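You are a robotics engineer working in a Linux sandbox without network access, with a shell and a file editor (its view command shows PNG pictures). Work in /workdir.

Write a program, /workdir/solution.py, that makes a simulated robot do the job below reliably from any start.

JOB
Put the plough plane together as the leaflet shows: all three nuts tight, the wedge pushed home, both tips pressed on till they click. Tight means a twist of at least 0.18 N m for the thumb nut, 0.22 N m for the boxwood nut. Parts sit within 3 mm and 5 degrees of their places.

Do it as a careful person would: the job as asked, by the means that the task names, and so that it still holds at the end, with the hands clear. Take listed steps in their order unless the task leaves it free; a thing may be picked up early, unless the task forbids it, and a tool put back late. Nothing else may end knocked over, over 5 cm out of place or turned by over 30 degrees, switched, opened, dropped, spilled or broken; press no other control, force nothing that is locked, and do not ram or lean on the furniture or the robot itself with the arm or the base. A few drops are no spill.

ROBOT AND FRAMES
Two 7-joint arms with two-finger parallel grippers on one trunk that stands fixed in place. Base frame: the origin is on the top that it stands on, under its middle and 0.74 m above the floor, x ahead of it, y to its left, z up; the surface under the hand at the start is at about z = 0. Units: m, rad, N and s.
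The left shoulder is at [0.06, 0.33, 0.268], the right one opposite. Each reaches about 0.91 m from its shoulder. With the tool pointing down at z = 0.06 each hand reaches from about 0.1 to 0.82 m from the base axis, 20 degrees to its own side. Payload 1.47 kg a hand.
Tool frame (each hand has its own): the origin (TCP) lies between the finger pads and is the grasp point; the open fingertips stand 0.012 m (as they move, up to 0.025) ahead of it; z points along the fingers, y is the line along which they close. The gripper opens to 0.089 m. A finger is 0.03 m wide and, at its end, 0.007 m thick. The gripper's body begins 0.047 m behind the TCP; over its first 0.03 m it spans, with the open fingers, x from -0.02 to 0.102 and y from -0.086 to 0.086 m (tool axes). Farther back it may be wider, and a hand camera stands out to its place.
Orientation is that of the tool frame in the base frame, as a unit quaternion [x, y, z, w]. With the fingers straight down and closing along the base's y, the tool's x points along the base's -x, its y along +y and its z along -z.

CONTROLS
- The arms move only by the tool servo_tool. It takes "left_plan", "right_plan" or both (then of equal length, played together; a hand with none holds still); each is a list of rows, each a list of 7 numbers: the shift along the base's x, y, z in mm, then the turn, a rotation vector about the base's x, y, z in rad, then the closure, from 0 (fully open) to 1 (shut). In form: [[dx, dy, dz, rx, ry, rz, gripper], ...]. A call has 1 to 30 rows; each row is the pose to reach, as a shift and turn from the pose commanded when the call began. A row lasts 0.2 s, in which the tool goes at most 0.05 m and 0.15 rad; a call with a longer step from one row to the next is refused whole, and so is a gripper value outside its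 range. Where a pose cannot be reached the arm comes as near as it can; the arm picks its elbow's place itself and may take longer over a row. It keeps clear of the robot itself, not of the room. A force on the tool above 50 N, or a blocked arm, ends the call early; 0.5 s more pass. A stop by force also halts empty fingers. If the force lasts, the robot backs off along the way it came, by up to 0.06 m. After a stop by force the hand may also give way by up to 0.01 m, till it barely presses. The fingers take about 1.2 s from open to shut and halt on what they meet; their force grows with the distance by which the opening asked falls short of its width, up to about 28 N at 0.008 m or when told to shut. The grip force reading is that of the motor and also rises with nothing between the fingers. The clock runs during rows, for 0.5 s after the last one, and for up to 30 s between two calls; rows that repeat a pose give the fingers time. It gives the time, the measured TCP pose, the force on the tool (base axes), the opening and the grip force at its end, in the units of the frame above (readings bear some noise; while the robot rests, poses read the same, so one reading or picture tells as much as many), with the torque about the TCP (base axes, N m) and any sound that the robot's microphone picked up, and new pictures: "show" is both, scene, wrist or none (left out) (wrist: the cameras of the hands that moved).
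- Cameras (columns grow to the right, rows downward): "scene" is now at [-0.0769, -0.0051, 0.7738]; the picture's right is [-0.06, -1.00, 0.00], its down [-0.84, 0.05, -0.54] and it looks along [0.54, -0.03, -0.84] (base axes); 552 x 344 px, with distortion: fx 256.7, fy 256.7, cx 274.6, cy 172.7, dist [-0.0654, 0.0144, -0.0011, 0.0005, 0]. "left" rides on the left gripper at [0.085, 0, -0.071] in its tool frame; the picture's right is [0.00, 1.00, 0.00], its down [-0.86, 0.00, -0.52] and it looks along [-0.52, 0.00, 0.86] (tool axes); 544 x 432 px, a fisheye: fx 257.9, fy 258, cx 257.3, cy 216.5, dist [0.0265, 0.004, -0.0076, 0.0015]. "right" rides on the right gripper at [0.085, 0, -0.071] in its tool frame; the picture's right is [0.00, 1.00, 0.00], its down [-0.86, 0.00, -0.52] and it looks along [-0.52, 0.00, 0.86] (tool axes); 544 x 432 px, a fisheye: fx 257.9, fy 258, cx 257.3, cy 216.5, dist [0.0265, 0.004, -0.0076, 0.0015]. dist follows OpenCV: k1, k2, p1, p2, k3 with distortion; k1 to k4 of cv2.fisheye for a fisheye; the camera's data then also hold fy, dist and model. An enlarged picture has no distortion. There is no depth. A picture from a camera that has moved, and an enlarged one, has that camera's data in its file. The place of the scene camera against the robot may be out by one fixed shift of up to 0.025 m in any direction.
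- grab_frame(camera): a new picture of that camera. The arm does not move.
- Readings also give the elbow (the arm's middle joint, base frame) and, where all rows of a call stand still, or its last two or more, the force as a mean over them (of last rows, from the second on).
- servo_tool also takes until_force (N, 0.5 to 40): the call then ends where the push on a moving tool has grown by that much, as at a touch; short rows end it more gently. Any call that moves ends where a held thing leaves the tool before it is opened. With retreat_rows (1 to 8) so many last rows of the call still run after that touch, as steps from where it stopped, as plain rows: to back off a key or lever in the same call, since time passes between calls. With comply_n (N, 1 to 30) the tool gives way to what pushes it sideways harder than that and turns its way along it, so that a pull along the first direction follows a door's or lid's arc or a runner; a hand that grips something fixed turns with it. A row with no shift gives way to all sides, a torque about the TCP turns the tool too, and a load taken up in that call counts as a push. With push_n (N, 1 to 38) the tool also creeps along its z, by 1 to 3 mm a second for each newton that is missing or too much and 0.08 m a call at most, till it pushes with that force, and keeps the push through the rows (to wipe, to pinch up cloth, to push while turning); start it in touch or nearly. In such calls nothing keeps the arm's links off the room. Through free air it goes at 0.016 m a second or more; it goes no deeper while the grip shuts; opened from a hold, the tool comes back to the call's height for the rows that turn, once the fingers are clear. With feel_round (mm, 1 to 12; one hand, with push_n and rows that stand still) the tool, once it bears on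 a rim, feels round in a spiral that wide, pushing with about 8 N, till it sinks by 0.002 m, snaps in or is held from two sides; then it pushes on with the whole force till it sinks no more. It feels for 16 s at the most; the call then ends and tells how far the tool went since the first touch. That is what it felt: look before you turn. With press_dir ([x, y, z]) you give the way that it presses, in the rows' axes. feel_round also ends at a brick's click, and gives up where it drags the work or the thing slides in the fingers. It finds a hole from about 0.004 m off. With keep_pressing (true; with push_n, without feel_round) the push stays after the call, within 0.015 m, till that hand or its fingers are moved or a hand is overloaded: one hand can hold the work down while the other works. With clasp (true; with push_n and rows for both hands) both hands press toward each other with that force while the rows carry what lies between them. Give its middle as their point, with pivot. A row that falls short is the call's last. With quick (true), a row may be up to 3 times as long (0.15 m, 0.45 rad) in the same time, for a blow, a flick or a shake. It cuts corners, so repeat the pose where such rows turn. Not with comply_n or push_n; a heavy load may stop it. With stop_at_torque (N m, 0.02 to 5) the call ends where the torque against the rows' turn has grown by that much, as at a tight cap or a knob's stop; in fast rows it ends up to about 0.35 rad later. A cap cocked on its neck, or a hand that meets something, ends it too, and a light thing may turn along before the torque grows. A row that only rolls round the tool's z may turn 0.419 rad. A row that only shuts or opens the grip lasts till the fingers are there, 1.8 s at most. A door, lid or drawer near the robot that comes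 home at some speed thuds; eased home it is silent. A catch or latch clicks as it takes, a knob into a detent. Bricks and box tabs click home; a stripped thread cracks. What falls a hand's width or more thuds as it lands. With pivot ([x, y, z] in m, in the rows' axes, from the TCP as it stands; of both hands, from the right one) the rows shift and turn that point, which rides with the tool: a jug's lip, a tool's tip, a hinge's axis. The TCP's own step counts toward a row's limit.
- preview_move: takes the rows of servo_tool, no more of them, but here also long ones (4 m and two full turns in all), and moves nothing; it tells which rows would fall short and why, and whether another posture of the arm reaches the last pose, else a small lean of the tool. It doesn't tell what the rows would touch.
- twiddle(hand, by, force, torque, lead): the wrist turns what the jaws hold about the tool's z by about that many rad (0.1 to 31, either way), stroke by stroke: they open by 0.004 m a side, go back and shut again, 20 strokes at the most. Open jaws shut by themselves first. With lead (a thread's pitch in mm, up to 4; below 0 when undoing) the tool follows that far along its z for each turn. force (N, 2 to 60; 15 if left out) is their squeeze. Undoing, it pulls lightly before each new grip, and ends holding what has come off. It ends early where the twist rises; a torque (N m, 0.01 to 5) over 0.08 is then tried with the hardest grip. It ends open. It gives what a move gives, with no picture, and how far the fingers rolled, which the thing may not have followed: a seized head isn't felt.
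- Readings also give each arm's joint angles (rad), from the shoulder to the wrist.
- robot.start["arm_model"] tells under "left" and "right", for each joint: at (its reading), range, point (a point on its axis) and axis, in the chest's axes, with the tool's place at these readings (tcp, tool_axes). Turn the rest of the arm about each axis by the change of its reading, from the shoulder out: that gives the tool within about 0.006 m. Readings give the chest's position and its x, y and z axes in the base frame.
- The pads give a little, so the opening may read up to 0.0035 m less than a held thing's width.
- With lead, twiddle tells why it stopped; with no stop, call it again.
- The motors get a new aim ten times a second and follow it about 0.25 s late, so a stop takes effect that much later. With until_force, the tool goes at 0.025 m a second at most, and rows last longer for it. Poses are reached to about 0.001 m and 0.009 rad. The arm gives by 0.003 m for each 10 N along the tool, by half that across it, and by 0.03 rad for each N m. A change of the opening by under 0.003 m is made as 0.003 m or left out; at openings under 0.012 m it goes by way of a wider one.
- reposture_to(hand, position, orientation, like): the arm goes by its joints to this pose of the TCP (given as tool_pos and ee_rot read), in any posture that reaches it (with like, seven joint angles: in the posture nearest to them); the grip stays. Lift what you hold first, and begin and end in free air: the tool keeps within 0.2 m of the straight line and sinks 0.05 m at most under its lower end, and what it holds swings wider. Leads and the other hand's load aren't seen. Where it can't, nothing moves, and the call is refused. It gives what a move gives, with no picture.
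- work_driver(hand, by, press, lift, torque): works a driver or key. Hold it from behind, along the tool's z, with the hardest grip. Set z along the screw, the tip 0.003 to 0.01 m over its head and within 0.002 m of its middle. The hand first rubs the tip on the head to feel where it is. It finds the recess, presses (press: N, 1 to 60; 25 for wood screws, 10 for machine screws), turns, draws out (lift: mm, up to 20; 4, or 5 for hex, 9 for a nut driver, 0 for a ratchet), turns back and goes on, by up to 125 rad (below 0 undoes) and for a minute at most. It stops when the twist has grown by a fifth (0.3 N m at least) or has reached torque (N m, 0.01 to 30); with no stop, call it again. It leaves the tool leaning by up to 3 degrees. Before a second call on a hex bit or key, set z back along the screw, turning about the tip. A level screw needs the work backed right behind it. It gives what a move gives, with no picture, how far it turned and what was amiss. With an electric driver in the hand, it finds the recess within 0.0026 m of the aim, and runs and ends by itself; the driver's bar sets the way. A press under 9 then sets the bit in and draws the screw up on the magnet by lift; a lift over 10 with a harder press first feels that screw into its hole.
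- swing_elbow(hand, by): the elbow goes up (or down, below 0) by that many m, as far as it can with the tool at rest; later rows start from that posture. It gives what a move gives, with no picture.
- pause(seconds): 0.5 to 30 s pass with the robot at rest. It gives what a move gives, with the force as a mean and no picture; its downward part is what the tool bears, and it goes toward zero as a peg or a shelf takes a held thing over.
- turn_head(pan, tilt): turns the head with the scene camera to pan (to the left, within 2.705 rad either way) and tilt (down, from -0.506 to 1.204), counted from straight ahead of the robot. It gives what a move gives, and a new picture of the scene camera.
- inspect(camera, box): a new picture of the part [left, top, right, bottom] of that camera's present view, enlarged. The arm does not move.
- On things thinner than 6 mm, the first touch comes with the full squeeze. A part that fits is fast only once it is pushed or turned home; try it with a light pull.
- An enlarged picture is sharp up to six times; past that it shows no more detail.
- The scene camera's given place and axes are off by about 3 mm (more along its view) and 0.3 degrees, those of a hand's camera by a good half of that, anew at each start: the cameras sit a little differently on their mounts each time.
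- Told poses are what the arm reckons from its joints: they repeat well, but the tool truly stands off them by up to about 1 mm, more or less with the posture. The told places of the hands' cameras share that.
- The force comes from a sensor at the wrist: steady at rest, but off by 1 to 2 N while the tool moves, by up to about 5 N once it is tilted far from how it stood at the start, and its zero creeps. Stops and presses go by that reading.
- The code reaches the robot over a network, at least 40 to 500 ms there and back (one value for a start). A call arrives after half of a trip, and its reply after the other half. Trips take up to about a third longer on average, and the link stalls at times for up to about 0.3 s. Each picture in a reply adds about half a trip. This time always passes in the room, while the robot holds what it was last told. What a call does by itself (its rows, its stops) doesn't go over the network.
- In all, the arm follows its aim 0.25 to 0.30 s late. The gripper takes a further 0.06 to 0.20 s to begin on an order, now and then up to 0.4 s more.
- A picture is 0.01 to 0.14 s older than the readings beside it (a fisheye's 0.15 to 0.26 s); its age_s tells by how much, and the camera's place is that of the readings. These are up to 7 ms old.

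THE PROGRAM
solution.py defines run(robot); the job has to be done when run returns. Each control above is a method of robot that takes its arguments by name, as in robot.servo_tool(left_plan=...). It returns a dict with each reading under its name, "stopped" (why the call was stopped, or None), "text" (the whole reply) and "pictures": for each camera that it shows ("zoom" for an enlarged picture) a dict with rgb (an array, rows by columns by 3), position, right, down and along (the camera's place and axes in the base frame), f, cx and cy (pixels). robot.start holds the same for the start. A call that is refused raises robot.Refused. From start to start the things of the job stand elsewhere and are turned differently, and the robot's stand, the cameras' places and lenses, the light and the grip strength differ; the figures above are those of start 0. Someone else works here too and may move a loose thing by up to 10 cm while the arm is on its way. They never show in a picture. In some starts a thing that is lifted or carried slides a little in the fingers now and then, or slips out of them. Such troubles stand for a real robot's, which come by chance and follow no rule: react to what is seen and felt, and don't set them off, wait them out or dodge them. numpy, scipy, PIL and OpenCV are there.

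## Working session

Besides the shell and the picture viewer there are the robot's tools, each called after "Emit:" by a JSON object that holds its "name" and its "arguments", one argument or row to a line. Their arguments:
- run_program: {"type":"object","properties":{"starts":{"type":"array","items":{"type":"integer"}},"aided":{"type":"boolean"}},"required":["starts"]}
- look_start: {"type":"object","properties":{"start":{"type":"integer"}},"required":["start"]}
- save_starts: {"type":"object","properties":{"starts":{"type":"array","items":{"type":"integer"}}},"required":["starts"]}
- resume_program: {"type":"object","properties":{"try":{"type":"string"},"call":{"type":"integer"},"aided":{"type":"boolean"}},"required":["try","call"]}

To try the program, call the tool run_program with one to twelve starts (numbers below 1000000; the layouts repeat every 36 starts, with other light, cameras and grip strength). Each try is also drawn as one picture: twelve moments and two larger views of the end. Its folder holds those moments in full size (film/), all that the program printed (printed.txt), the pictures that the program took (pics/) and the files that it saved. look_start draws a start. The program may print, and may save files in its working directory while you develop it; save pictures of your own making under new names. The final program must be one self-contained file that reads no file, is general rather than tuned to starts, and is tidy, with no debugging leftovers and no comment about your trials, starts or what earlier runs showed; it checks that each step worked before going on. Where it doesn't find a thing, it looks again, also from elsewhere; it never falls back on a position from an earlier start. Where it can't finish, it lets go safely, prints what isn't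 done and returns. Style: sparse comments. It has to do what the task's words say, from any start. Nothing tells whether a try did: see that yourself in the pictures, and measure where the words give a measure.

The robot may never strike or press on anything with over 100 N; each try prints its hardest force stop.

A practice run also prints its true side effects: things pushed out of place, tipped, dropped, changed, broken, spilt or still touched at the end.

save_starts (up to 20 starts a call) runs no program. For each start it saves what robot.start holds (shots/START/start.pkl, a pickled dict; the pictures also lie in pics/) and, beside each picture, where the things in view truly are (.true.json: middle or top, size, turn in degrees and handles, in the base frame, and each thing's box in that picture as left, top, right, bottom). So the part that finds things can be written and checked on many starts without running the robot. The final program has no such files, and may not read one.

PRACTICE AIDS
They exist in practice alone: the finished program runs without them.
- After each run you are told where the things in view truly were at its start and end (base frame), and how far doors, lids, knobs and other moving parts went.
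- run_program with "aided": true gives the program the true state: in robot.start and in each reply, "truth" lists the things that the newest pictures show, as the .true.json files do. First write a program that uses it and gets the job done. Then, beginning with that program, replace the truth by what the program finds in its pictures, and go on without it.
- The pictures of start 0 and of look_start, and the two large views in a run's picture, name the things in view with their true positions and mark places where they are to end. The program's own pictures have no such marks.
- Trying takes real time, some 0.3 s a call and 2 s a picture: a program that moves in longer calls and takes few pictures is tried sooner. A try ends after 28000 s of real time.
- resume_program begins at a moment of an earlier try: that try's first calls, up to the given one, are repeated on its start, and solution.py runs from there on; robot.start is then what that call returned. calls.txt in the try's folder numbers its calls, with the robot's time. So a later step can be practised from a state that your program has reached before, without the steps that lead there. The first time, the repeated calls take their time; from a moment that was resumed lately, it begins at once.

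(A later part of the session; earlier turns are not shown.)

```bash
cd /workdir && sed -n 421,812p dev/h_job.py
```

```text
        if seat.on_stock:
            shape, base, others = STOCK.shape, self.stock.pose, room.shapes(self.stock.part)
        elif seat.kind is STOCK:
            shape, base, others = FENCE, Pose(), room.shapes(FENCE)
        else:
            shape, base, others = POST_SHAPE, Pose(seat.pose.p * [1, 1, 0]), room.shapes(FENCE)
        guess = seat.place * seat.pose.inv() * base
        pose, support = fit([view], shape, guess, 0.0035, 0 if shape is POST_SHAPE else 0.012, others=others)
        log('target', (pose.p - guess.p) / MM, np.degrees(wrap(pose.yaw - guess.yaw)), support)  #DBG
        self.drawn = shape, pose, others  #DBG
        _z = fit([view], shape, pose, 0.002, 0 if shape is POST_SHAPE else 0.005, rise=0.002, others=others); log('  z-free', (_z[0].p - pose.p) / MM, _z[1])  #DBG
        if support > 0.35:
            seat.place = pose * base.inv() * seat.pose
        if seat.kind is THUMB:
            pose, support = fit([view], STUD, seat.place, 0.0015, others=others)
            log('  stud', (pose.p - seat.place.p) / MM, support)  #DBG
            seat.place = pose if support > 0.55 else seat.place

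    def measure_hold(self, view):
        """Update how the part sits in the fingers."""
        part, tool = self.carried, self.rig.pose(self.hand)
        kind, spin = part.kind, 0 if part.kind.round else 0.05
        expected, pose, support = tool * self.grasp.tool.inv(), None, 0.0
        for slid in (0, 0.003, 0.006, -0.003):
            found, merit = fit([view], kind.shape, expected.shifted(-UP * slid), 0.008 if kind is WEDGE else 0.004, spin, rise=0.002)
            if pose is None or merit > support + 0.04:
                pose, support = found, merit
        free, better = fit([view], kind.shape, pose, 0.003, spin / 5, rise=0.003, rock=(0.002, 0.08) if kind is WEDGE else 0.06,
                           axes=rot(UP * heading(tool.m[:, 0])))
        log('held', flat([0, 0, 0], -heading(tool.m[:, 0]))(pose.p - expected.p) / MM, np.degrees(wrap(pose.yaw - expected.yaw)), support,  #DBG
            'free', flat([0, 0, 0], -heading(tool.m[:, 0]))(free.p - pose.p) / MM, np.degrees(tool.m.T @ rotvec(free.m @ pose.m.T)), better)  #DBG
        if better > support + 0.12 or kind is WEDGE:
            pose, support = free, better
        if support < 0.35:
            raise Awkward(f"the {kind.name} has shifted in the fingers")
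        part.pose, self.grasp.tool = pose, pose.inv() * tool

    def bring(self, seat):
        """Carry the part in front of its seat, and return the tool's pose for the seat as the camera finds it."""
        rig, room, h, part = self.rig, self.room, self.hand, self.carried
        way = room.fence.m @ seat.way
        options = self.seatings(self.grasp, seat)
        choice = self.go(h, [(x.shifted(way * (seat.depth + 0.024)), [x.turned(-UP * a) for a in np.linspace(0, sweep, 4)])
                             for _, x, sweep in options])
        seat.sweep = options[choice][2]
        part.pose = rig.pose(h) * self.grasp.tool.inv()
        if seat is self.seats[0]:
            pose, support = fit([rig.zoom(h, room.fence.p, 0.3)], FENCE, room.fence, 0.008, 0.02, others=room.shapes(FENCE))
            log('fence', (pose.p - room.fence.p) / MM, np.degrees(wrap(pose.yaw - room.fence.yaw)), support)  #DBG
            room.fence = pose if support > 0.5 else room.fence
        seat.place = (self.stock.part.pose * self.stock.pose.inv() if seat.on_stock else room.fence) * seat.pose
        entry = seat.place.p + way * seat.depth
        view = rig.zoom(h, (entry + part.middle) / 2, min(0.24, 2 * part.kind.radius + 0.055))
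        self.measure_hold(view)
        self.locate(seat, view)
        overlay(view, 'bring', [(part.kind.shape, part.pose), self.drawn])  #DBG
        return (flat(seat.place.p, part.pose.yaw) if part.kind.round else seat.place) * self.grasp.tool

    def gap(self, seat):
        """How far the part stands out from its seat."""
        rig, h, part = self.rig, self.hand, seat.part
        facing = heading(rig.pose(h).m[:, 0])
        for turn in (None, 0, 0.9, -0.9):
            if turn is not None:
                spot = (part.middle + (seat.kind is WEDGE) * 0.037 * part.pose.m[:, 0]) * [1, 1, 0] + UP * (ARM_TOP + 0.04)
                legs = rig.plan(h, Pose(spot, pointing(facing + turn)))
                if not legs:
                    continue
                rig.travel(h, Pose(spot, pointing(facing + turn)), legs=legs)
                rig.grip(h, 0.04)
            pose, support = self.sight(seat)
            if support > 0.42:
                part.pose = pose
                return (pose.p - seat.place.p) @ (self.room.fence.m @ seat.way)
        seat.part = None
        self.lose(part, "is not on its seat")

    def sight(self, seat):
        """The part's pose on its way in, by a picture from where the hand is, and the support for it."""
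        rig, kind, part = self.rig, seat.kind, seat.part
        way = self.room.fence.m @ seat.way
        view = rig.zoom(self.hand, seat.place(kind.middle) + way * 0.012, min(0.26, 2 * kind.radius + 0.06))
        if kind is not TIP:
            self.locate(seat, view)
        across = unit(np.cross(UP, way if kind is WEDGE else seat.place.p - view.pose.p))
        best = None, 0.0
        expected = (part.pose.p - seat.place.p) @ way
        for out in sorted(np.arange(0, seat.depth + 0.004, 0.004), key=lambda d: abs(d - expected)):
            best = max(best, fit([view], kind.shape, seat.place.shifted(way * out), 0.003, 0 if kind.round else 0.03,
                                 others=self.room.shapes(part), axes=np.c_[way, across, np.cross(way, across)]), key=lambda pair: pair[1])
            if best[1] > 0.58:
                break
        log('gap', kind.name, best[0] and seat.place.inv()(best[0].p) / MM, best[1], best[0] and truth_note(rig, kind, best[0]), truth_note(rig, STOCK, seat.place * seat.pose.inv() * self.stock.pose) * seat.on_stock)  #DBG
        overlay(view, 'gap', [(kind.shape, best[0] or seat.place, self.room.shapes(part)), self.drawn])  #DBG
        return best

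    # ------------------------------------------------------------ putting it on

    def nudge(self, seat, index, size):
        """One of a round of small offsets across the way in, first along the direction that the camera judges worst."""
        if seat.kind is WEDGE:
            return size * UP * ((index + 1) // 2) * (-1) ** index
        first = level(heading(self.rig.pose(self.hand).m[:, 0]))
        return size * NUDGES[index % len(NUDGES)] @ [-first, np.cross(UP, first)]

    def feel_in(self, seat, goal, inside, force, size):
        """Get the part started by light touches; returns the goal as corrected by them."""
        rig, h, way = self.rig, self.hand, self.room.fence.m @ seat.way
        for index in range(len(NUDGES)):
            aim = goal.shifted(self.nudge(seat, index, size))
            rig.move(h, aim.shifted(way * (seat.depth + 0.005)), 0.01)
            rig.move(h, aim.shifted(way * (seat.depth - inside)), 0.0006 * force, until_force=force)
            left = (rig.pose(h).p - goal.p) @ way
            log('feel', index, 'in by', (seat.depth - left) / MM)  #DBG
            if left < seat.depth - inside + 0.0015:
                return aim
            rig.shift(h, way * 0.004)
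        raise Failed(f"the {seat.kind.name} does not go in")

    def leave_on(self, seat, slack=SLACK):
        seat.part = self.let_go(slack)
        seat.part.fitted = True

    def slide_on(self, seat):
        rig, h = self.rig, self.hand
        goal = self.feel_in(seat, self.bring(seat), 0.007, 5, 0.0012)
        lifts = np.arange(0, 0.02, 0.0005)
        spare = rig.hand_clearance(h, goal.p + lifts[:, None] * UP, np.tile(goal.m, (len(lifts), 1, 1)), self.grasp.width + SLACK)
        lift = lifts[np.argmax(spare > 0.001)]
        for twist in (0, 0, 0.05, -0.05):
            low = goal.turned(UP * twist * (seat.kind is STOP), seat.place.p).shifted(UP * (lift - 0.002))
            rig.move(h, low, 0.005, until_force=7 if seat.kind is STOP else 18)
            log('lift', lift / MM, 'short by', (rig.reading(h).p - goal.p) / MM)  #DBG
            if (rig.reading(h).p - goal.p)[2] < lift + 0.0015:
                break
        self.leave_on(seat)
        rig.move(h, goal.shifted(UP * (seat.depth + 0.012)))

    def press(self, seat, out, opening, force):
        """Press the part down with the fingertips, which stand this far apart, and tell how far it then stands out."""
        rig, h = self.rig, self.hand
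        top = seat.place.p + UP * ({STOCK: 0.030, STOP: 0.0057}.get(seat.kind, seat.kind.height) + finger_reach(opening))
        goal = Pose(top + seat.place.m @ [0, -0.002, 0] * (seat.kind is STOCK), pointing(heading(rig.pose(h).m[:, 0])))
        above = goal.shifted(UP * (max(out, seat.depth - seat.kind.height) + 0.014))
        rig.move(h, Pose(rig.pose(h).p + UP * max(0, above.p[2] - rig.pose(h).p[2]), rig.pose(h).m))
        rig.grip(h, opening)
        rig.move(h, above, 0.01)
        rig.move(h, goal.shifted(-UP * 0.001 * force), 0.004, until_force=force)
        out = (rig.reading(h).p - goal.p)[2]
        log('pressed to', (rig.reading(h).p - goal.p) / MM)  #DBG
        rig.move(h, above.shifted(UP * 0.01))
        return out

    def tamp(self, seat):
        """Make sure that the part lies on its seat: by sight or, where that leaves a doubt, by pressing it down."""
        part = seat.part
        pose, support = self.sight(seat)
        out = (pose.p - seat.place.p)[2] if support > 0.42 else seat.depth
        for force in (15, 25):
            if out > 0.0015:
                out = self.press(seat, out, {STOCK: 0.013, STOP: 0.0095}.get(seat.kind, 0.021), force)
        part.pose = pose if support > 0.42 and abs((pose.p - seat.place.p)[2] - out) < 0.003 else seat.place.shifted(UP * out)
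        if out < -0.003:
            seat.part = None
            self.lose(part, "is not on its seat")
        if out > 0.002:
            part.fitted, seat.part = False, None
            raise Failed(f"the {seat.kind.name} does not go down")

    def start_nut(self, seat):
        rig, h, thread = self.rig, self.hand, THREADS[seat.kind]
        goal = self.feel_in(seat, self.bring(seat), 0.007, 5, 0.0012) if seat.kind is NUT else self.bring(seat)
        if seat.kind is THUMB:
            goal = goal.shifted(self.nudge(seat, seat.starts - 1, 0.0009))
            rig.move(h, goal.shifted(UP * (seat.depth + 0.004)), 0.01)
        idle = rig.force(h)[2]
        for force in (5, 7, 10):
            rig.move(h, goal, 0.0025, until_force=force)
            if (rig.pose(h).p - goal.p)[2] < thread.run + 0.0035:
                break
        axis = goal(self.grasp.tool.inv().p)
        touch = goal.shifted(UP * ((rig.pose(h).p - goal.p)[2] - 0.001))
        log('touch at', (rig.pose(h).p - goal.p) / MM)  #DBG
        rig.row(h, touch, self.grasp.width - 0.004)
        rig.follow(h, [touch.turned(-UP * a, axis).shifted(-UP * thread.pitch * a / 2 / np.pi)
                       for a in np.linspace(0, seat.sweep, int(seat.sweep / 0.14) + 2)], stop_at_torque=1.5 * thread.snug)
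        rig.shift(h, UP * 0.0055, rest=3)
        log('pull', rig.force(h)[2] - idle)  #DBG
        if rig.force(h)[2] - idle > -1.8:
            rig.grip(h, 0)
            raise Failed(f"the {seat.kind.name} has not taken the thread")
        seat.hub = heading(goal.m[:, 0])
        rig.shift(h, -UP * 0.004)
        self.leave_on(seat, 0.0065)
        seat.part.pose = seat.place.shifted(UP * (thread.run - thread.pitch * seat.sweep / 2 / np.pi))

    def roll(self, angle, width, pace=0.41, sink=0.0, lift=0.0, end=None, **options):
        """Set the fingers to this width, then roll the upright tool; tells whether the twist stopped it."""
        rig, h = self.rig, self.hand
        rows, n = [rig.row(h, rig.pose(h), width)], int(abs(angle) / pace) + 1
        rows += [[0, 0, (lift - sink * i / n) / MM, 0, 0, angle * i / n, rig.closure[h]] for i in range(0 if lift else 1, n + 1)]
        if end is not None:
            rows.append([*map(float, (end - rig.pose(h).p) / MM), 0, 0, angle, rig.closure[h]])
        return "torque grew" in str(rig.servo(h, rows, **options)["stopped"])

    def pull_up(self, limit):
        """Turn the nut slowly in the hardest grip, kept centred on it, and tell the greatest twist that it took."""
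        rig, h = self.rig, self.hand
        force, idle, greatest = rig.force(h), rig.twist(h), 0.0
        rig.grip(h, 0)
        for _ in range(3):
            rig.shift(h, np.clip(0.0006 * (rig.force(h) - force) * [1, 1, 0], -0.002, 0.002))
            if self.roll(-0.63, 0, 0.07, stop_at_torque=max(0.05, limit - (rig.twist(h) - idle))):
                return limit
            greatest = max(greatest, rig.twist(h) - idle)
        return greatest

    def tighten(self, seat):
        """Run the nut down with quick light strokes, and pull it up."""
        rig, h, kind, thread = self.rig, self.hand, seat.kind, THREADS[seat.kind]
        _, _, width, low = kind.grips[0]
        hub, loose = seat.place.p + UP * (low + finger_reach(width)), width + 0.0065
        out, sink = (seat.part.pose.p - seat.place.p)[2], thread.pitch * seat.sweep / 2 / np.pi
        if norm(rig.pose(h).p - hub - UP * out) > 0.008:
            above = Pose(hub + UP * (out + 0.035), pointing(seat.hub))
            self.go(h, [(above, [above.turned(-UP * a) for a in np.linspace(0, seat.sweep, 4)])])
            rig.grip(h, loose)
        if rig.pose(h).tilt > 0.012 or norm(rig.pose(h).p - hub - UP * out) > 0.003:
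            rig.move(h, Pose(hub + UP * out, pointing(heading(rig.pose(h).m[:, 0]))), 0.01)

        def regrip():
            back = (seat.hub - heading(rig.pose(h).m[:, 0]) + 0.3) % (2 * np.pi) - 0.3
            self.roll(float(back), loose, lift=0.008 * (kind is THUMB), end=hub + UP * max(0.0, out))

        slips = 0
        for _ in range(9):
            while True:
                regrip()
                idle = rig.force(h)
                snug = self.roll(-float(seat.sweep), width - 0.004, sink=np.clip(out + 0.0005, 0, sink), stop_at_torque=thread.snug)
                hub[:2] += np.clip(0.0003 * (rig.force(h) - idle)[:2], -0.001, 0.001)
                out -= sink / 2 if snug else sink
                if snug or out < -0.004:
                    break
            regrip()
            limit = thread.tight if slips < 2 else thread.least
            twist = self.pull_up(limit)
            slips += twist > thread.snug
            if twist >= limit:
                break
        rig.grip(h, loose)
        rig.shift(h, UP * 0.04)
        seat.part.pose = seat.place
        if self.gap(seat) > 0.0025 or twist < limit:
            raise Failed(f"the {kind.name} is not tight on its seat")

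    def enter_wedge(self, seat):
        rig, h, way = self.rig, self.hand, self.room.fence.m @ seat.way
        goal = self.feel_in(seat, self.bring(seat), 0.018, 2, 0.0014)
        rig.move(h, goal.shifted(way * 0.014), 0.003, until_force=5)
        if (rig.pose(h).p - goal.p) @ way > 0.022:
            raise Failed("the wedge sticks")
        self.leave_on(seat, 0.006)
        rig.shift(h, UP * 0.022)

    def drive_wedge(self, seat):
        """Push the wedge's head with the side of the shut fingers till its taper binds."""
        rig, h, way = self.rig, self.hand, self.room.fence.m @ seat.way
        facing = min((heading(way), heading(-way)), key=lambda a: abs(wrap(a - heading(rig.pose(h).m[:, 0]))))
        for force in (7, 9, 13, 18):
            out = self.gap(seat) if force > 7 else (seat.part.pose.p - seat.place.p) @ way
            if out < -0.0005:
                break
            home = Pose(seat.place([0.062, 0, -0.004]) + UP * finger_reach(0), pointing(facing))
            behind = home.shifted(way * (out + 0.008))
            rig.move(h, behind.shifted(UP * max(0.024, rig.pose(h).p[2] - behind.p[2])))
            if rig.width(h) > 0.003:
                rig.grip(h, 0)
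            rig.move(h, behind, 0.01)
            rig.move(h, home.shifted(-way * 0.02), 0.004, until_force=force)
            log('pushed to', (rig.reading(h).p - home.p) @ way / MM)  #DBG
            rig.move(h, home.shifted(way * 0.008), 0.01)
            rig.move(h, home.shifted(UP * 0.062 - way * 0.025 * (level(facing) @ way > 0)))
            seat.part.pose = seat.place
        if out > 0.002:
            raise Failed("the wedge does not go home")

    def set_tip(self, seat):
        rig, h = self.rig, self.hand
        goal, rig.clicked = self.bring(seat), False
        goal = self.feel_in(seat, goal.shifted(self.nudge(seat, 1, 0.0006)), 0.007, 3, 0.0012)
        rig.move(h, goal.shifted(-UP * 0.016), 0.002, until_force=14)
        log('tip at', (rig.reading(h).p - goal.p) / MM)  #DBG
        rig.move(h, goal.shifted(-UP * 0.001))
        self.leave_on(seat)
        rig.shift(h, UP * 0.035)

    def press_tip(self, seat):
        for force in (20, 30, None):
            out = self.gap(seat)
            if self.rig.clicked:
                return
            if force:
                self.press(seat, out, 0, force)
        raise Failed("the tip has not clicked")

    # ------------------------------------------------------------ the whole

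    def recover(self, seat, trouble):
        """Get the hand clear after a mishap, and find out where things are."""
        rig, h = self.rig, self.hand
        lost = trouble.part if isinstance(trouble, Missing) else None
        if self.carried and rig.width(h) < rig.least_width[h]:
            lost = self.let_go()
            self.room.forget(lost)
        elif self.carried:
            self.draw_back(seat)
            if seat.starts % 3 == 0 or isinstance(trouble, Awkward):
                self.shelve(self.carried.kind)
        if lost:
            self.search(lost.middle * [1, 1, 0], lost.kind)

    def draw_back(self, seat):
        """Take the carried part out of its seat's way in, if it is there."""
        rig, h, way = self.rig, self.hand, self.room.fence.m @ seat.way
        rig.row(h, rig.pose(h), 0)
        if seat.place is not None:
            off = rig.pose(h)(self.grasp.tool.inv().p) - seat.place.p
            if norm(np.cross(off, way)) < 0.01 and off @ way < seat.depth + 0.008:
                rig.shift(h, way * (seat.depth + 0.01 - off @ way), step=0.01)

    def fill(self, seat):
        trouble = None
        for attempt in range(14):
            try:
                if trouble:
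                    self.recover(seat, trouble)
                trouble = None
                if seat.part is None and not self.carried:
                    self.pick(seat)
                if self.carried and (self.carried.kind is not seat.kind or self.grasp.lie):
                    self.shelve(self.carried.kind)
                if self.carried:
                    seat.starts += 1
                    seat.begin(seat)
                if seat.part:
                    return seat.finish(seat)
            except Hopeless:
                raise
            except Failed as failure:
                print(f"With the {seat.kind.name}: {failure}.")
                log('FAILED', failure, where())  #DBG
                trouble, seat.tries = failure, seat.tries + 1
        raise Hopeless(f"the {seat.kind.name} could not be fitted")

    def abandon(self):
        """Lower the carried part till it rests on whatever is below, and let go of it."""
        rig, h = self.rig, self.hand
        rig.shift(h, -UP * rig.pose(h).p[2], step=0.005, until_force=4)
        self.let_go()
        rig.move(h, backed(rig.pose(h)))

    def withdraw(self, seat):
        """Let go of everything and move both hands clear."""
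        unload = (lambda: self.draw_back(seat), lambda: self.shelve(self.carried.kind), self.abandon)
        for step in (*unload, *(lambda h=h: self.park(h) for h in HANDS)):
            try:
                if self.carried or step not in unload:
                    step()
            except Failed as trouble:
                print(f"While moving clear: {trouble}.")

    def run(self):
        done = 0
        try:
            self.find_fence()
            self.search()
            for seat in self.seats:
                if checkpoint(self, self.seats.index(seat)):  #DBG
                    continue  #DBG
                self.fill(seat)
                done += 1
        except Failed as trouble:
            print(f"Stopped: {trouble}. Not done: {', '.join(seat.kind.name for seat in self.seats[done:])}.")
        if self.room.fence is not None:
            self.withdraw(self.seats[done % len(self.seats)])
        if done == len(self.seats):
            print("The plough plane is assembled.")


def run(robot):
    Job(robot).run()
```

```bash
cd /workdir && ls -t /tmp/*.py | head -20; grep -n "^TIP" -A2 dev_bak3/e_parts.py; cat dev/lib.py dev/dbg.py dev/truth.py; cat $(ls -t /tmp/*.py | head -1)
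```

```text
/tmp/t9.py
/tmp/t8.py
/tmp/t7.py
/tmp/t6.py
/tmp/lie.py
/tmp/e4.py
/tmp/e3.py
/tmp/t5.py
/tmp/t4.py
/tmp/t3.py
/tmp/flip.py
/tmp/e2.py
/tmp/t2.py
/tmp/t1.py
/tmp/e1.py
/tmp/x.py
/tmp/e.py
/tmp/nw.py
/tmp/d3.py
/tmp/g.py
12:TIP_SEAT = 0.105
13-FENCE_BOXES = [([-.123, -.037, 0], [.123, .077, .020]), ([-.1, -.016, 0], [.1, .059, .038])]
14-RACK_BOXES = [([-.03, -.03, 0], [.14, .03, .008]), ([.105, -.026, 0], [.115, .026, .017])]
--
131:TIP = Kind("arm tip", "white", ring([(0, 0), (7.64, 0), (7.64, 10.65), (5.92, 14.7), (0, 16.8)], (2,)), [(0, 0, None, 15.4, 3)])
132-FENCE, RACK, LEAFLET = fence_shape(), rack_shape(), leaflet_shape()
133-POST_SHAPE = Shape().lathe(POST, faint=(2, 3)).done()
import sys,pickle,time,glob,json; sys.path.insert(0,'/workdir')
for f in PIECES if 'PIECES' in globals() else ('a_geom','b_arm','d_shape','e_parts'): exec(compile(''.join(l if '#DBG' not in l or f=='f_find' else '\n' for l in open(f'/workdir/dev/{f}.py')),f'/workdir/dev/{f}.py','exec'))
from mont import mont
np.set_printoptions(precision=2,suppress=True,linewidth=200)
def draw(v,items,scale=1):
    im=v.rgb.copy() if scale==1 else cv2.resize(v.rgb,None,fx=scale,fy=scale,interpolation=cv2.INTER_CUBIC)
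    for sh,po,*rest in items:
        o=Outline(v,sh,po,0.001,*rest)
        if len(o.uv)==0: continue
        for p,s in zip(o.uv,o.support()): cv2.circle(im,tuple(np.int32(((p+.5)*scale-.5)*16)),14,(0,255,0) if s else (255,0,0),-1,cv2.LINE_AA,4)
    return im
def start(s): return pickle.load(open(f'/workdir/shots/{s}/start.pkl','rb'))
def tool(st,h): return Pose(st[h+'_tool_pos'],Rotation.from_quat(st[h+'_ee_rot']).as_matrix())
def loadv(f,err=True):
    d=pickle.load(open(f,'rb')); d['rgb']=cv2.imdecode(d['rgb'],1); v=View(d); K={k.name:k for k in (COLLAR,STOCK,STOP,THUMB,WASHER,NUT,WEDGE,TIP)}
    if 'tool' in d:
        t=Pose(*d['tool'][:2]); t=t.shifted(v.pose.p-t(CAMERA.p)); v.tool=t
        if err: v.pose=v.pose.shifted(t.m@d['lens_error'])
        v.blockers=[(hand_shape(d['tool'][2]),t)]; v.width=d['tool'][2]
    v.parts=[(K[n],Pose(p,m),held,fitted) for n,p,m,held,fitted in d['parts']]; v.room=[None if x is None else Pose(*x) for x in d['room']]
    return v
def note(*a): pass

import pickle as _pk, time as _tm, os as _os, json as _js
from PIL import Image as _Im
np.set_printoptions(precision=2, suppress=True, linewidth=200, floatmode='fixed')
_LOG=open('log.txt','w')
_SEEN=[]; _N=[0]; _T0=_tm.time()
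def log(*a):
    print(*[round(x,2) if isinstance(x,float) else x for x in a],file=_LOG); _LOG.flush()
_SKIP=('left_','right_','chest','head pan','time_s','left joints allow','right joints allow')
def debug_call(rig,name,args,reply):
    _N[0]+=1; rig.truth=reply.get('truth') or getattr(rig,'truth',[])
    if _N[0]==1: _SEEN.extend((t['name'],vec(*t['centre'])) for t in rig.robot.start.get('truth') or [])
    for t in reply.get('truth') or []:
        c=vec(*t['centre'])
        if not any(n==t['name'] and norm(c-p)<.004 for n,p in _SEEN):
            _SEEN.append((t['name'],c))
            if c[2]<.03 or t['tilt']>10: log('    TRUTH new',t['name'],c/MM,'yaw',t['yaw'],'tilt',t['tilt'])
    if name=='inspect': return
    h=args.get('hand') or args.get('camera') or ('left' if 'left_plan' in args else 'right')
    a={k:(len(v) if k.endswith('plan') else np.round(v,3).tolist() if isinstance(v,list) else v) for k,v in args.items() if k not in('hand','orientation','position')}
    extra=[l for l in reply['text'].split('\n') if not l.startswith(_SKIP)]
    s=''
    if h in HANDS and h+'_tool_pos' in reply:
        s=f"p{reply[h+'_tool_pos']} F{reply[h+'_force']} T{reply[h+'_ft_torque']} w{reply[h+'_grip_width']} g{reply[h+'_finger_force']}"
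    log(f"  #{_N[0]} t{reply.get('time_s')} r{_tm.time()-_T0:.0f} {name[:5]} {' '.join(f'{k}={v}' for k,v in a.items())} {s}".replace(', ',','),*extra)
def keep(name,obj):
    _pk.dump(obj,open(name+'.pkl','wb'))
def show(name,rgb):
    _Im.fromarray(rgb).save(name+'.png')
def debug_picture(rig,camera,picture):
    d=dict(picture); d['camera']=camera; d['truth']=getattr(rig,'truth',[])
    if camera in HANDS:
        x=rig.reading(camera); d['tool']=(x.p,x.m,rig.width(camera)); d['lens_error']=rig.lens_error[camera]
    r=rig.room; d['parts']=[(p.kind.name,p.pose.p,p.pose.m,p.held,p.fitted) for p in r.parts]
    d['room']=[None if x is None else (x.p,x.m) for x in (r.fence,r.rack,r.leaflet)]
    d['rgb']=cv2.imencode('.png',d['rgb'])[1]
    keep(f'v{_N[0]:03d}',d)
def overlay(v,name,items):
    im=v.rgb.copy()
    for sh,po,*rest in items:
        o=Outline(v,sh,po,0.001,*rest)
        if len(o.uv)==0: continue
        for p,s in zip(o.uv,o.support()): cv2.circle(im,tuple(np.int32(p*16)),14,(0,255,0) if s else (255,0,0),-1,cv2.LINE_AA,4)
    _Im.fromarray(im).save(f'o{_N[0]:03d}_{name}.jpg',quality=90)
def note(*a): pass
def where():
    import traceback,sys
    return [f'{f.name}:{f.lineno}' for f in traceback.extract_tb(sys.exc_info()[2])][1:]
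def truth_note(rig,kind,pose):
    T=[t for t in getattr(rig,'truth',[]) if kind.name in t['name']]
    if not T: return ''
    t=min(T,key=lambda t:norm(vec(*t['centre'])-pose(kind.middle)))
    return f"[{kind.name[:5]} truth-seen {pose.m.T@(vec(*t['centre'])-pose(kind.middle))/MM if not kind.round else (vec(*t['centre'])-pose(kind.middle))/MM} tilt {t['tilt']}]"
_K={k.name:k for k in (COLLAR,STOCK,STOP,THUMB,WASHER,NUT,WEDGE,TIP)}
_RES=[None]
if RESUME: Job.find_fence=lambda s:None; _search=Job.search; Job.search=lambda s,*a,**k:_search(s,*a,**k) if a or k else None
def checkpoint(job,i):
    rig,room=job.rig,job.room; P=lambda x:None if x is None else (x.p,x.m); Q=lambda x:None if x is None else Pose(*x)
    if RESUME and _RES[0] is None:
        d=_pk.load(open(RESUME,'rb')); _RES[0]=d['i']; _N[0]=d['n']
        room.parts=[]
        for n,p,m,f in d['parts']: room.parts.append(Part(_K[n],Pose(p,m))); room.parts[-1].fitted=f
        room.fence,room.rack,room.leaflet=[Q(x) for x in d['room']]
        for s,(k,pl) in zip(job.seats,d['seats']): s.part=None if k is None else room.parts[k]; s.place=Q(pl)
        job.parked,job.calibrated,rig.lens_error,rig.closure,job.hand,rig.resting=d['misc']
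        rig.lens={}
        for n,(shape,p,m,f,c,model,dist) in d['lens'].items():
            rig.lens[n]=View(dict(rgb=np.zeros(shape,np.uint8),position=p,right=m[:,0],down=m[:,1],along=m[:,2],f=f[0],fy=f[1],cx=c[0],cy=c[1],model=model,dist=dist))
    if _RES[0] is not None and i<_RES[0]: return True
    if ONLY and i not in ONLY: return True
    if STOP_AT is not None and i>STOP_AT: return True
    keep(f'ck{i}',dict(i=i,n=_N[0],parts=[(p.kind.name,p.pose.p,p.pose.m,p.fitted) for p in room.parts],room=[P(x) for x in (room.fence,room.rack,room.leaflet)],
        seats=[(None if s.part is None else room.parts.index(s.part),P(s.place)) for s in job.seats],lens={n:(v.rgb.shape,v.told.p,v.told.m,v.f,v.centre,v.model,v.dist) for n,v in rig.lens.items()},misc=(job.parked,job.calibrated,rig.lens_error,rig.closure,job.hand,rig.resting)))
    log('checkpoint',i,'after call',_N[0])
    if STOP_AT is not None and i>=STOP_AT: return True
    return False
def dump(job,name,**more):
    rig,r=job.rig,job.room
    keep(f'{name}{_N[0]}',dict(state={k:v for k,v in rig.state.items() if k!='pictures'},parts=[(p.kind.name,p.pose.p,p.pose.m,p.held,p.fitted) for p in r.parts],
        room=[None if x is None else (x.p,x.m) for x in (r.fence,r.rack,r.leaflet)],load=rig.load,**more))
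def from_truth(room,things):
    names={'spacer collar':COLLAR,'plough stock':STOCK,'depth stop':STOP,'thumb nut':THUMB,'brass washer':WASHER,'boxwood nut':NUT,'wedge':WEDGE,'arm tip':TIP}
    for t in things:
        yaw=np.radians(t['yaw']); c=vec(*t['centre'])
        if t['name']=='plough fence':
            room.fence=flat([c[0],c[1],0],yaw)*Pose([0,-0.021,0]); room.rack=room.fence*Pose([0.195,-0.07,0])
        elif t['name']=='leaflet': room.leaflet=flat([c[0],c[1],0],yaw)*Pose([0,-0.0965,0])
        elif t['name'] in names:
            k=names[t['name']]; p=flat(c,yaw+np.pi*(k is WEDGE))*Pose(-k.middle)
            if p.p[2]<0.002: p.p[2]=0
            room.parts.append(Part(k,p))
import sys; sys.argv=['x']
exec(open('/tmp/lie.py').read().split("ALL=")[0])
OLD=ring([(0, 0), (7.64, 0), (7.64, 10.65), (5.92, 14.7), (0, 16.8)], (2,))
NEW=ring([(0,8),(4.75,8),(4.75,0),(7,0),(7.85,.85),(7.85,11.05),(6.1,15.15),(0,18)],(1,4,5))
rows=[];IM=[]
for r in sorted(glob.glob('runs/031_start*')+glob.glob('runs/030_start*')):
    L=open(r+'/log.txt').read()
    for o in sorted(glob.glob(r+'/o*_bring.jpg'))+sorted(glob.glob(r+'/o*_look.jpg')):
        f=re.sub(r'_\w+.jpg','.pkl',o.replace('/o','/v')); v=loadv(f)
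        held=[p for k,p,h,fi in v.parts if h and k is TIP]
        if 'look' in o:
            c=vec(*v.rgb.shape[1::-1])/2; near=min(((k,p) for k,p,h,fi in v.parts if not fi),key=lambda x:norm(v.project(x[1](x[0].middle))-c))
            held=[near[1]]*(near[0] is TIP)
        if not held: continue
        F=flat([0,0,0],-heading(v.tool.m[:,0])); out=[]
        for sh in (OLD,NEW):
            po,s=fit([v],sh,held[0],.004 if 'bring' in o else .011,rise=.002*('bring' in o)); out+=[*F(po.p-(held[0].p if 'bring' in o else v.tool.p*[1,1,0]))/MM,s]
            if 'bring' in o and len(IM)<12: u=np.int32(v.project(po(TIP.middle))*2); IM.append(draw(v,[(sh,po)],2)[u[1]-150:u[1]+150,u[0]-150:u[0]+150])
        out=np.array(out); rows.append([('bring' in o),*out])
        if 'bring' in o: print(f[5:],out[:4],out[4:])
rows=np.array(rows)
for b in (0,1):
    x=rows[rows[:,0]==b][:,1:]; print('bring' if b else 'look',x.mean(0),x.std(0),'diff',(x[:,4:]-x[:,:4]).mean(0),(x[:,4:]-x[:,:4]).std(0))
mont(IM,'/tmp/m.jpg',6)
```

```bash
cd /workdir && cat /tmp/lie.py /tmp/flip.py dev/mock.py; ls runs | tail -40 | tr '\n' ' '
```

```text
"""replay the close looks of runs with every kind counted as mislaid"""
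PIECES=('a_geom','b_arm','d_shape','e_parts','c_rig','f_find','g_plan','h_job')
exec(open('/workdir/dev/lib.py').read())
import os,re
def room_of(v):
    R=Room(); R.fence,R.rack,R.leaflet=v.room
    for k,p,held,fitted in v.parts: R.parts.append(Part(k,p)); R.parts[-1].held,R.parts[-1].fitted=held,fitted
    return R
ALL='-a' in sys.argv; IM=[]
for r in [x for x in sys.argv[1:] if x[0]!='-']:
    names=re.findall(r'^look (\D+?) \[',open(r+'/log.txt').read(),re.M)
    for o,name in zip(sorted(glob.glob(r+'/o*_look.jpg')),names):
        f=o.replace('/o','/v').replace('_look.jpg','.pkl'); v=loadv(f); R=room_of(v); T=pickle.load(open(f,'rb'))['truth']
        c=vec(*v.rgb.shape[1::-1])/2
        part=min((p for p in R.parts if p.kind.name==name and not p.fitted),key=lambda p:norm(v.project(p.middle)-c)); kind=part.kind
        if '-n' not in sys.argv: R.lost=[part]
        if '-s' in sys.argv and kind is not STOP: continue
        job=Eyes.__new__(Eyes); job.room=R; t=time.time()
        pose,s0=fit([v],kind.shape,part.pose,.011,.12*kind.spins(part.pose),others=R.shapes(part))
        po,s=job.lie_of(part,v,pose); a=np.degrees(np.arccos(np.clip(po.m[2,2],-1,1)))
        T=[x for x in T if name in x['name']]; tt=min(T,key=lambda x:norm(vec(*x['centre'])-po(kind.middle))) if T else None
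        e=norm(vec(*tt['centre'])-po(kind.middle))/MM if tt else -1; ta=tt['tilt'] if tt else 0
        da=min(abs(a-ta),abs(180-a-ta) if kind.reversible else 999)
        if ALL or da>8 or e>4 or s<.5:
            print(f[5:],name,f'fit {s0:.2f} lie {s:.2f} tilt {a:.0f} true {ta} err {e:.1f} cpu {time.time()-t:.1f}','BAD'*bool((da>8 or e>4) and s>=.45),flush=True); IM.append(draw(v,[(kind.shape,po,R.shapes(part))]))
if IM: mont(IM[:30],'/tmp/m.jpg',6,300)

def run(robot):
    job=Job(robot); job.find_fence(); job.search(); room=job.room
    plans=[[(THUMB,3.14),(COLLAR,1.57),(STOP,1.57),(STOCK,1.57)],[(NUT,3.14),(TIP,1.57),(WEDGE,1.57),(STOP,2.8)]]
    for kind,target in plans[int(room.fence.m[0,0]<0)]:
        seat=next(s for s in job.seats if s.kind is kind)
        def upset(downs):
            w=np.exp((downs@DIRECTIONS.T-1)/0.015); return w@np.abs(np.arccos(np.clip(-kind.toppled[:,2],-1,1))-target)/w.sum(-1)
        kind.upset=upset
        angle=lambda p:np.arccos(np.clip(p.pose.m[2,2],-1,1))
        log('=========== upsetting',kind.name)
        for i in range(4):
            mine=[p for p in room.parts if p.kind is kind]
            if not mine: break
            part=max(mine,key=angle)
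            log('=== now',np.degrees(angle(part)),part.pose.p)
            if abs(angle(part)-target)<.5: break
            try:
                job.take(part,lambda:[g for _,g in pinches(job.rig,part)]); job.shelve(kind)
            except Failed as e:
                log('FAILED',e,where())
                try: job.recover(seat,e)
                except Failed as e: log('FAILED',e,where())
        del kind.upset
        log('=========== righting',kind.name)
        for i in range(5):
            mine=[p for p in room.parts if p.kind is kind]
            if not mine: break
            part=max(mine,key=angle)
            log('=== now',np.degrees(angle(part)),part.pose.p)
            try:
                fallen=part.fallen
                job.take(part,lambda:job.shuffled(job.any_grasps(part),seat)); job.shelve(kind)
                if not fallen: break
            except Failed as e:
                log('FAILED',e,where())
                try: job.recover(seat,e)
                except Failed as e: log('FAILED',e,where())
    job.withdraw(job.seats[0])
"""Kinematic dry run of the planner on saved layouts: python3 dev/mock.py [-v] [-jN] starts...   (-jN: jitter seed N)"""
PIECES=('a_geom','b_arm','d_shape','e_parts','c_rig','f_find','g_plan','h_job')
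exec(open('/workdir/dev/lib.py').read())
exec(open('/workdir/dev/data.py').read())
from tab import things
import traceback
VERB='-v' in sys.argv
JIT=[int(x[2:]) for x in sys.argv if x.startswith('-j')]
class Mock:
    class Refused(Exception): pass
    def __init__(s,n):
        s.start=start(n); s.st={k:v for k,v in s.start.items() if k!='pictures'}; s.t=0; s.n=0; s.worst=(1,None); s.notes=[]
    def set(s,h,q):
        p,m=s.job.rig.arms[h].forward(q); s.st[h+'_joint angles']=np.array(q).ravel(); s.st[h+'_tool_pos']=p[0]; s.st[h+'_ee_rot']=Rotation.from_matrix(m[0]).as_quat()
    def reply(s,**k): s.n+=1; return {**s.st,'stopped':None,'text':'heard: snap',**k}
    def servo_tool(s,left_plan=None,right_plan=None,**o):
        stopped=None; fr=[f.name for f in traceback.extract_stack()]
        for h,plan in(('left',left_plan),('right',right_plan)):
            if plan is None: continue
            assert 1<=len(plan)<=30
            T=s.job.rig.pose(h); q=np.array(s.st[h+'_joint angles']); last=np.zeros(7); Q=[]
            if 'until_force' in o and fr[-5] in('press','drive_wedge','set_tip','start_nut'): plan=plan[:max(1,len(plan)//3)]; stopped='force'
            for r in plan:
                r=np.array(r); assert norm(r[:3]-last[:3])<=50.01 and norm(rotvec(rot(r[3:6])@rot(last[3:6]).T))<=(0.42 if norm(r[:3]-last[:3])<.5 else 0.1501),(r,last,fr)
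                s.t+=max(.2,norm(r[:3]-last[:3])/25 if 'until_force' in o else 0); last=r
                q,miss=s.job.rig.arms[h].solve(q,T.p+r[:3]*MM,(rot(r[3:6])@T.m)[None]); Q.append(q[0])
                if miss[0]>.002 or not ((q>s.job.rig.arms[h].low)&(q<s.job.rig.arms[h].high)).all(): s.notes.append(f'SHORT({fr[-5]})')
            c=s.job.rig.clearance(h,np.array(Q)).min()
            if c<s.worst[0] and s.n>3: s.worst=(round(c,3),s.step,h,fr[-5])
            s.set(h,q); w=OPEN*(1-r[6])
            f=sys._getframe()
            while f and not isinstance(f.f_locals.get('grasp'),Grasp): f=f.f_back
            if s.job.carried: w=max(w,s.job.grasp.width)
            elif r[6]>.99 and 'take' in fr and fr[-4]=='grip': w=f.f_locals['grasp'].width
            s.st[h+'_force']=[0,0,-5 if 'start_nut' in fr and len(plan)==4 and not o else 0]
            s.t+=.9+abs(w-s.st[h+'_grip_width'])*13; s.st[h+'_grip_width']=w
            if VERB: print('   servo',fr[-6:-3],h,len(plan),s.st[h+'_tool_pos'],q[0],round(c,3))
        return s.reply(stopped=stopped)
    def reposture_to(s,hand,position,orientation,like):
        s.t+=4; s.set(hand,np.array(like)); s.jumps=getattr(s,'jumps',0)+1
        if VERB: print('   reposture',hand,np.array(like))
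        return s.reply()
    def twiddle(s,**k): s.t+=12; return s.reply(stopped='rose to the torque')
class V: blockers=[]; pose=Pose([0,0,1])
def zoom(rig,*a): rig.robot.t+=.7; return V()
Rig.zoom=zoom
def fit(views,shape,pose,*a,**k): return pose,1.0
Job.lie_of=lambda s,part,view,pose:(pose,1.0)
def _gap(s,seat): seat.part.pose=seat.place; return -0.002
Job.gap=_gap
Job.sight=lambda s,seat:(seat.place,1.0)
def why(rig,h,goal,then):
    arm,here,q0=rig.arms[h],rig.pose(h),rig.joints(h)
    print('  here',here.p,q0,'goal',goal.p,'yaw',round(heading(goal.m[:,0]),2),'tilt',round(goal.tilt,2),'now',rig.clearance(h,q0))
    sequel=[x for a,b in zip([goal,*then],then) for x in steps(a,b,0.03)]
    c=lambda q: None if q is None else round(float(rig.clearance(h,q).min()),3)
    for hs in(.05,.14,.22):
        r=rig.climb(h,here,q0)[hs]; f=rig.climb(h,goal,arm.postures([goal])[0][0])[hs]; start,end=r[-1],f[-1]; first=r and rig.trace(h,q0,r); print('  ',hs,start.p,end.p,'rise',r and c(first),'fall',bool(f))
        if first is None or not f: continue
        for sw in(0,.45,-.45,.9):
            q1,ok=arm.postures([end],sw)
            if ok[0]:
                sweep=np.linspace(first[-1],q1[0],60); print('     sw',sw,q1[0],'way',round(rig.way_clearance(h,*arm.forward(sweep)).min(),3),'sweep',c(sweep),'fall',c(rig.trace(h,q1,f[::-1]+[goal]+sequel)))
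_go=Job.go
def go(self,h,options):
    if '-w' in sys.argv and options and not any(self.rig.plan(h,*o) for o in options[:8]): why(self.rig,h,*options[0])
    return _go(self,h,options)
Job.go=go
_print=print
for n in [int(x) for x in sys.argv[1:] if x[0]!='-']:
    m=Mock(n); job=m.job=Job(m); T=things(n if n%36 else 36) ; T=things(n)+([{'name':'arm tip','centre':[.63,.105,.009],'yaw':0}] if n==0 else []); from_truth(job.room,T); t=time.time(); notes=m.notes
    if JIT:
        rng=np.random.default_rng(JIT[0]*100+n)
        for p in job.room.parts:
            if p.kind is WASHER or p.pose.p[2]>0: continue
            for k in range(20):
                x=flat(p.pose.p+level(rng.uniform(0,7))*rng.uniform(.03,.1),p.pose.yaw+rng.uniform(-.7,.7)); c=x(p.kind.corners)
                if job.room.near_things(c,p,False).min()>.008 and job.room.far_things(c).min()>.015 and min(norm(x.p-job.rig.arms[h].shoulder*[1,1,0]) for h in HANDS)>.17 and norm(x.p)<.88: p.pose=x; break
    for h in HANDS: m.set(h,m.st[h+'_joint angles']); job.rig.aim[h]=job.rig.reading(h)
    f0=job.shelve
    job.shelve=lambda kind:(notes.append('F'+kind.name[:2]*(kind.name!=m.step)),f0(kind))
    def print(*a,**k):
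        if str(a[0]).startswith('With'): notes.append(f'<{a[0]} {[f.name for f in traceback.extract_tb(sys.exc_info()[2])][1:]}>')
        else: _print(*a,**k)
    try:
        m.step='park'; job.park(opposite(job.free_hand)); job.park(job.free_hand)
        for seat in job.seats:
            m.step=seat.kind.name
            if VERB: print(seat.kind.name)
            job.fill(seat); notes.append(job.grasp.hand[0]+(f'{job.grasp.stance[1]}' if job.grasp.stance[1] else '')+(f'/{seat.sweep:.1f}' if seat.sweep else '')+' ')
        m.step='end'; job.withdraw(job.seats[0])
    except Failed as e: notes.append(f'FAIL {m.step}: {e}')
    _print(n,f't{m.t:.0f} n{m.n} j{getattr(m,"jumps",0)} cpu{time.time()-t:.0f}',m.worst,''.join(dict.fromkeys(notes) if 'FAIL' in notes[-1] else notes)[:700].replace('np.float64',''),flush=True)
026_start65 026_start71 026_start72 027_start73 027_start79 027_start85 027_start91 028_start101 028_start107 028_start108 028_start74 028_start81 028_start82 028_start89 028_start96 029_start107 029_start108 029_start81 029_start89 030_start107 030_start108 030_start81 030_start89 031_start110 031_start116 031_start117 031_start118 031_start125 031_start132 031_start137 031_start143 032_start132 033_start132 034_start132 035_start118 036_start132 037_start132 038_start132 039_start19 039_start30 
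```

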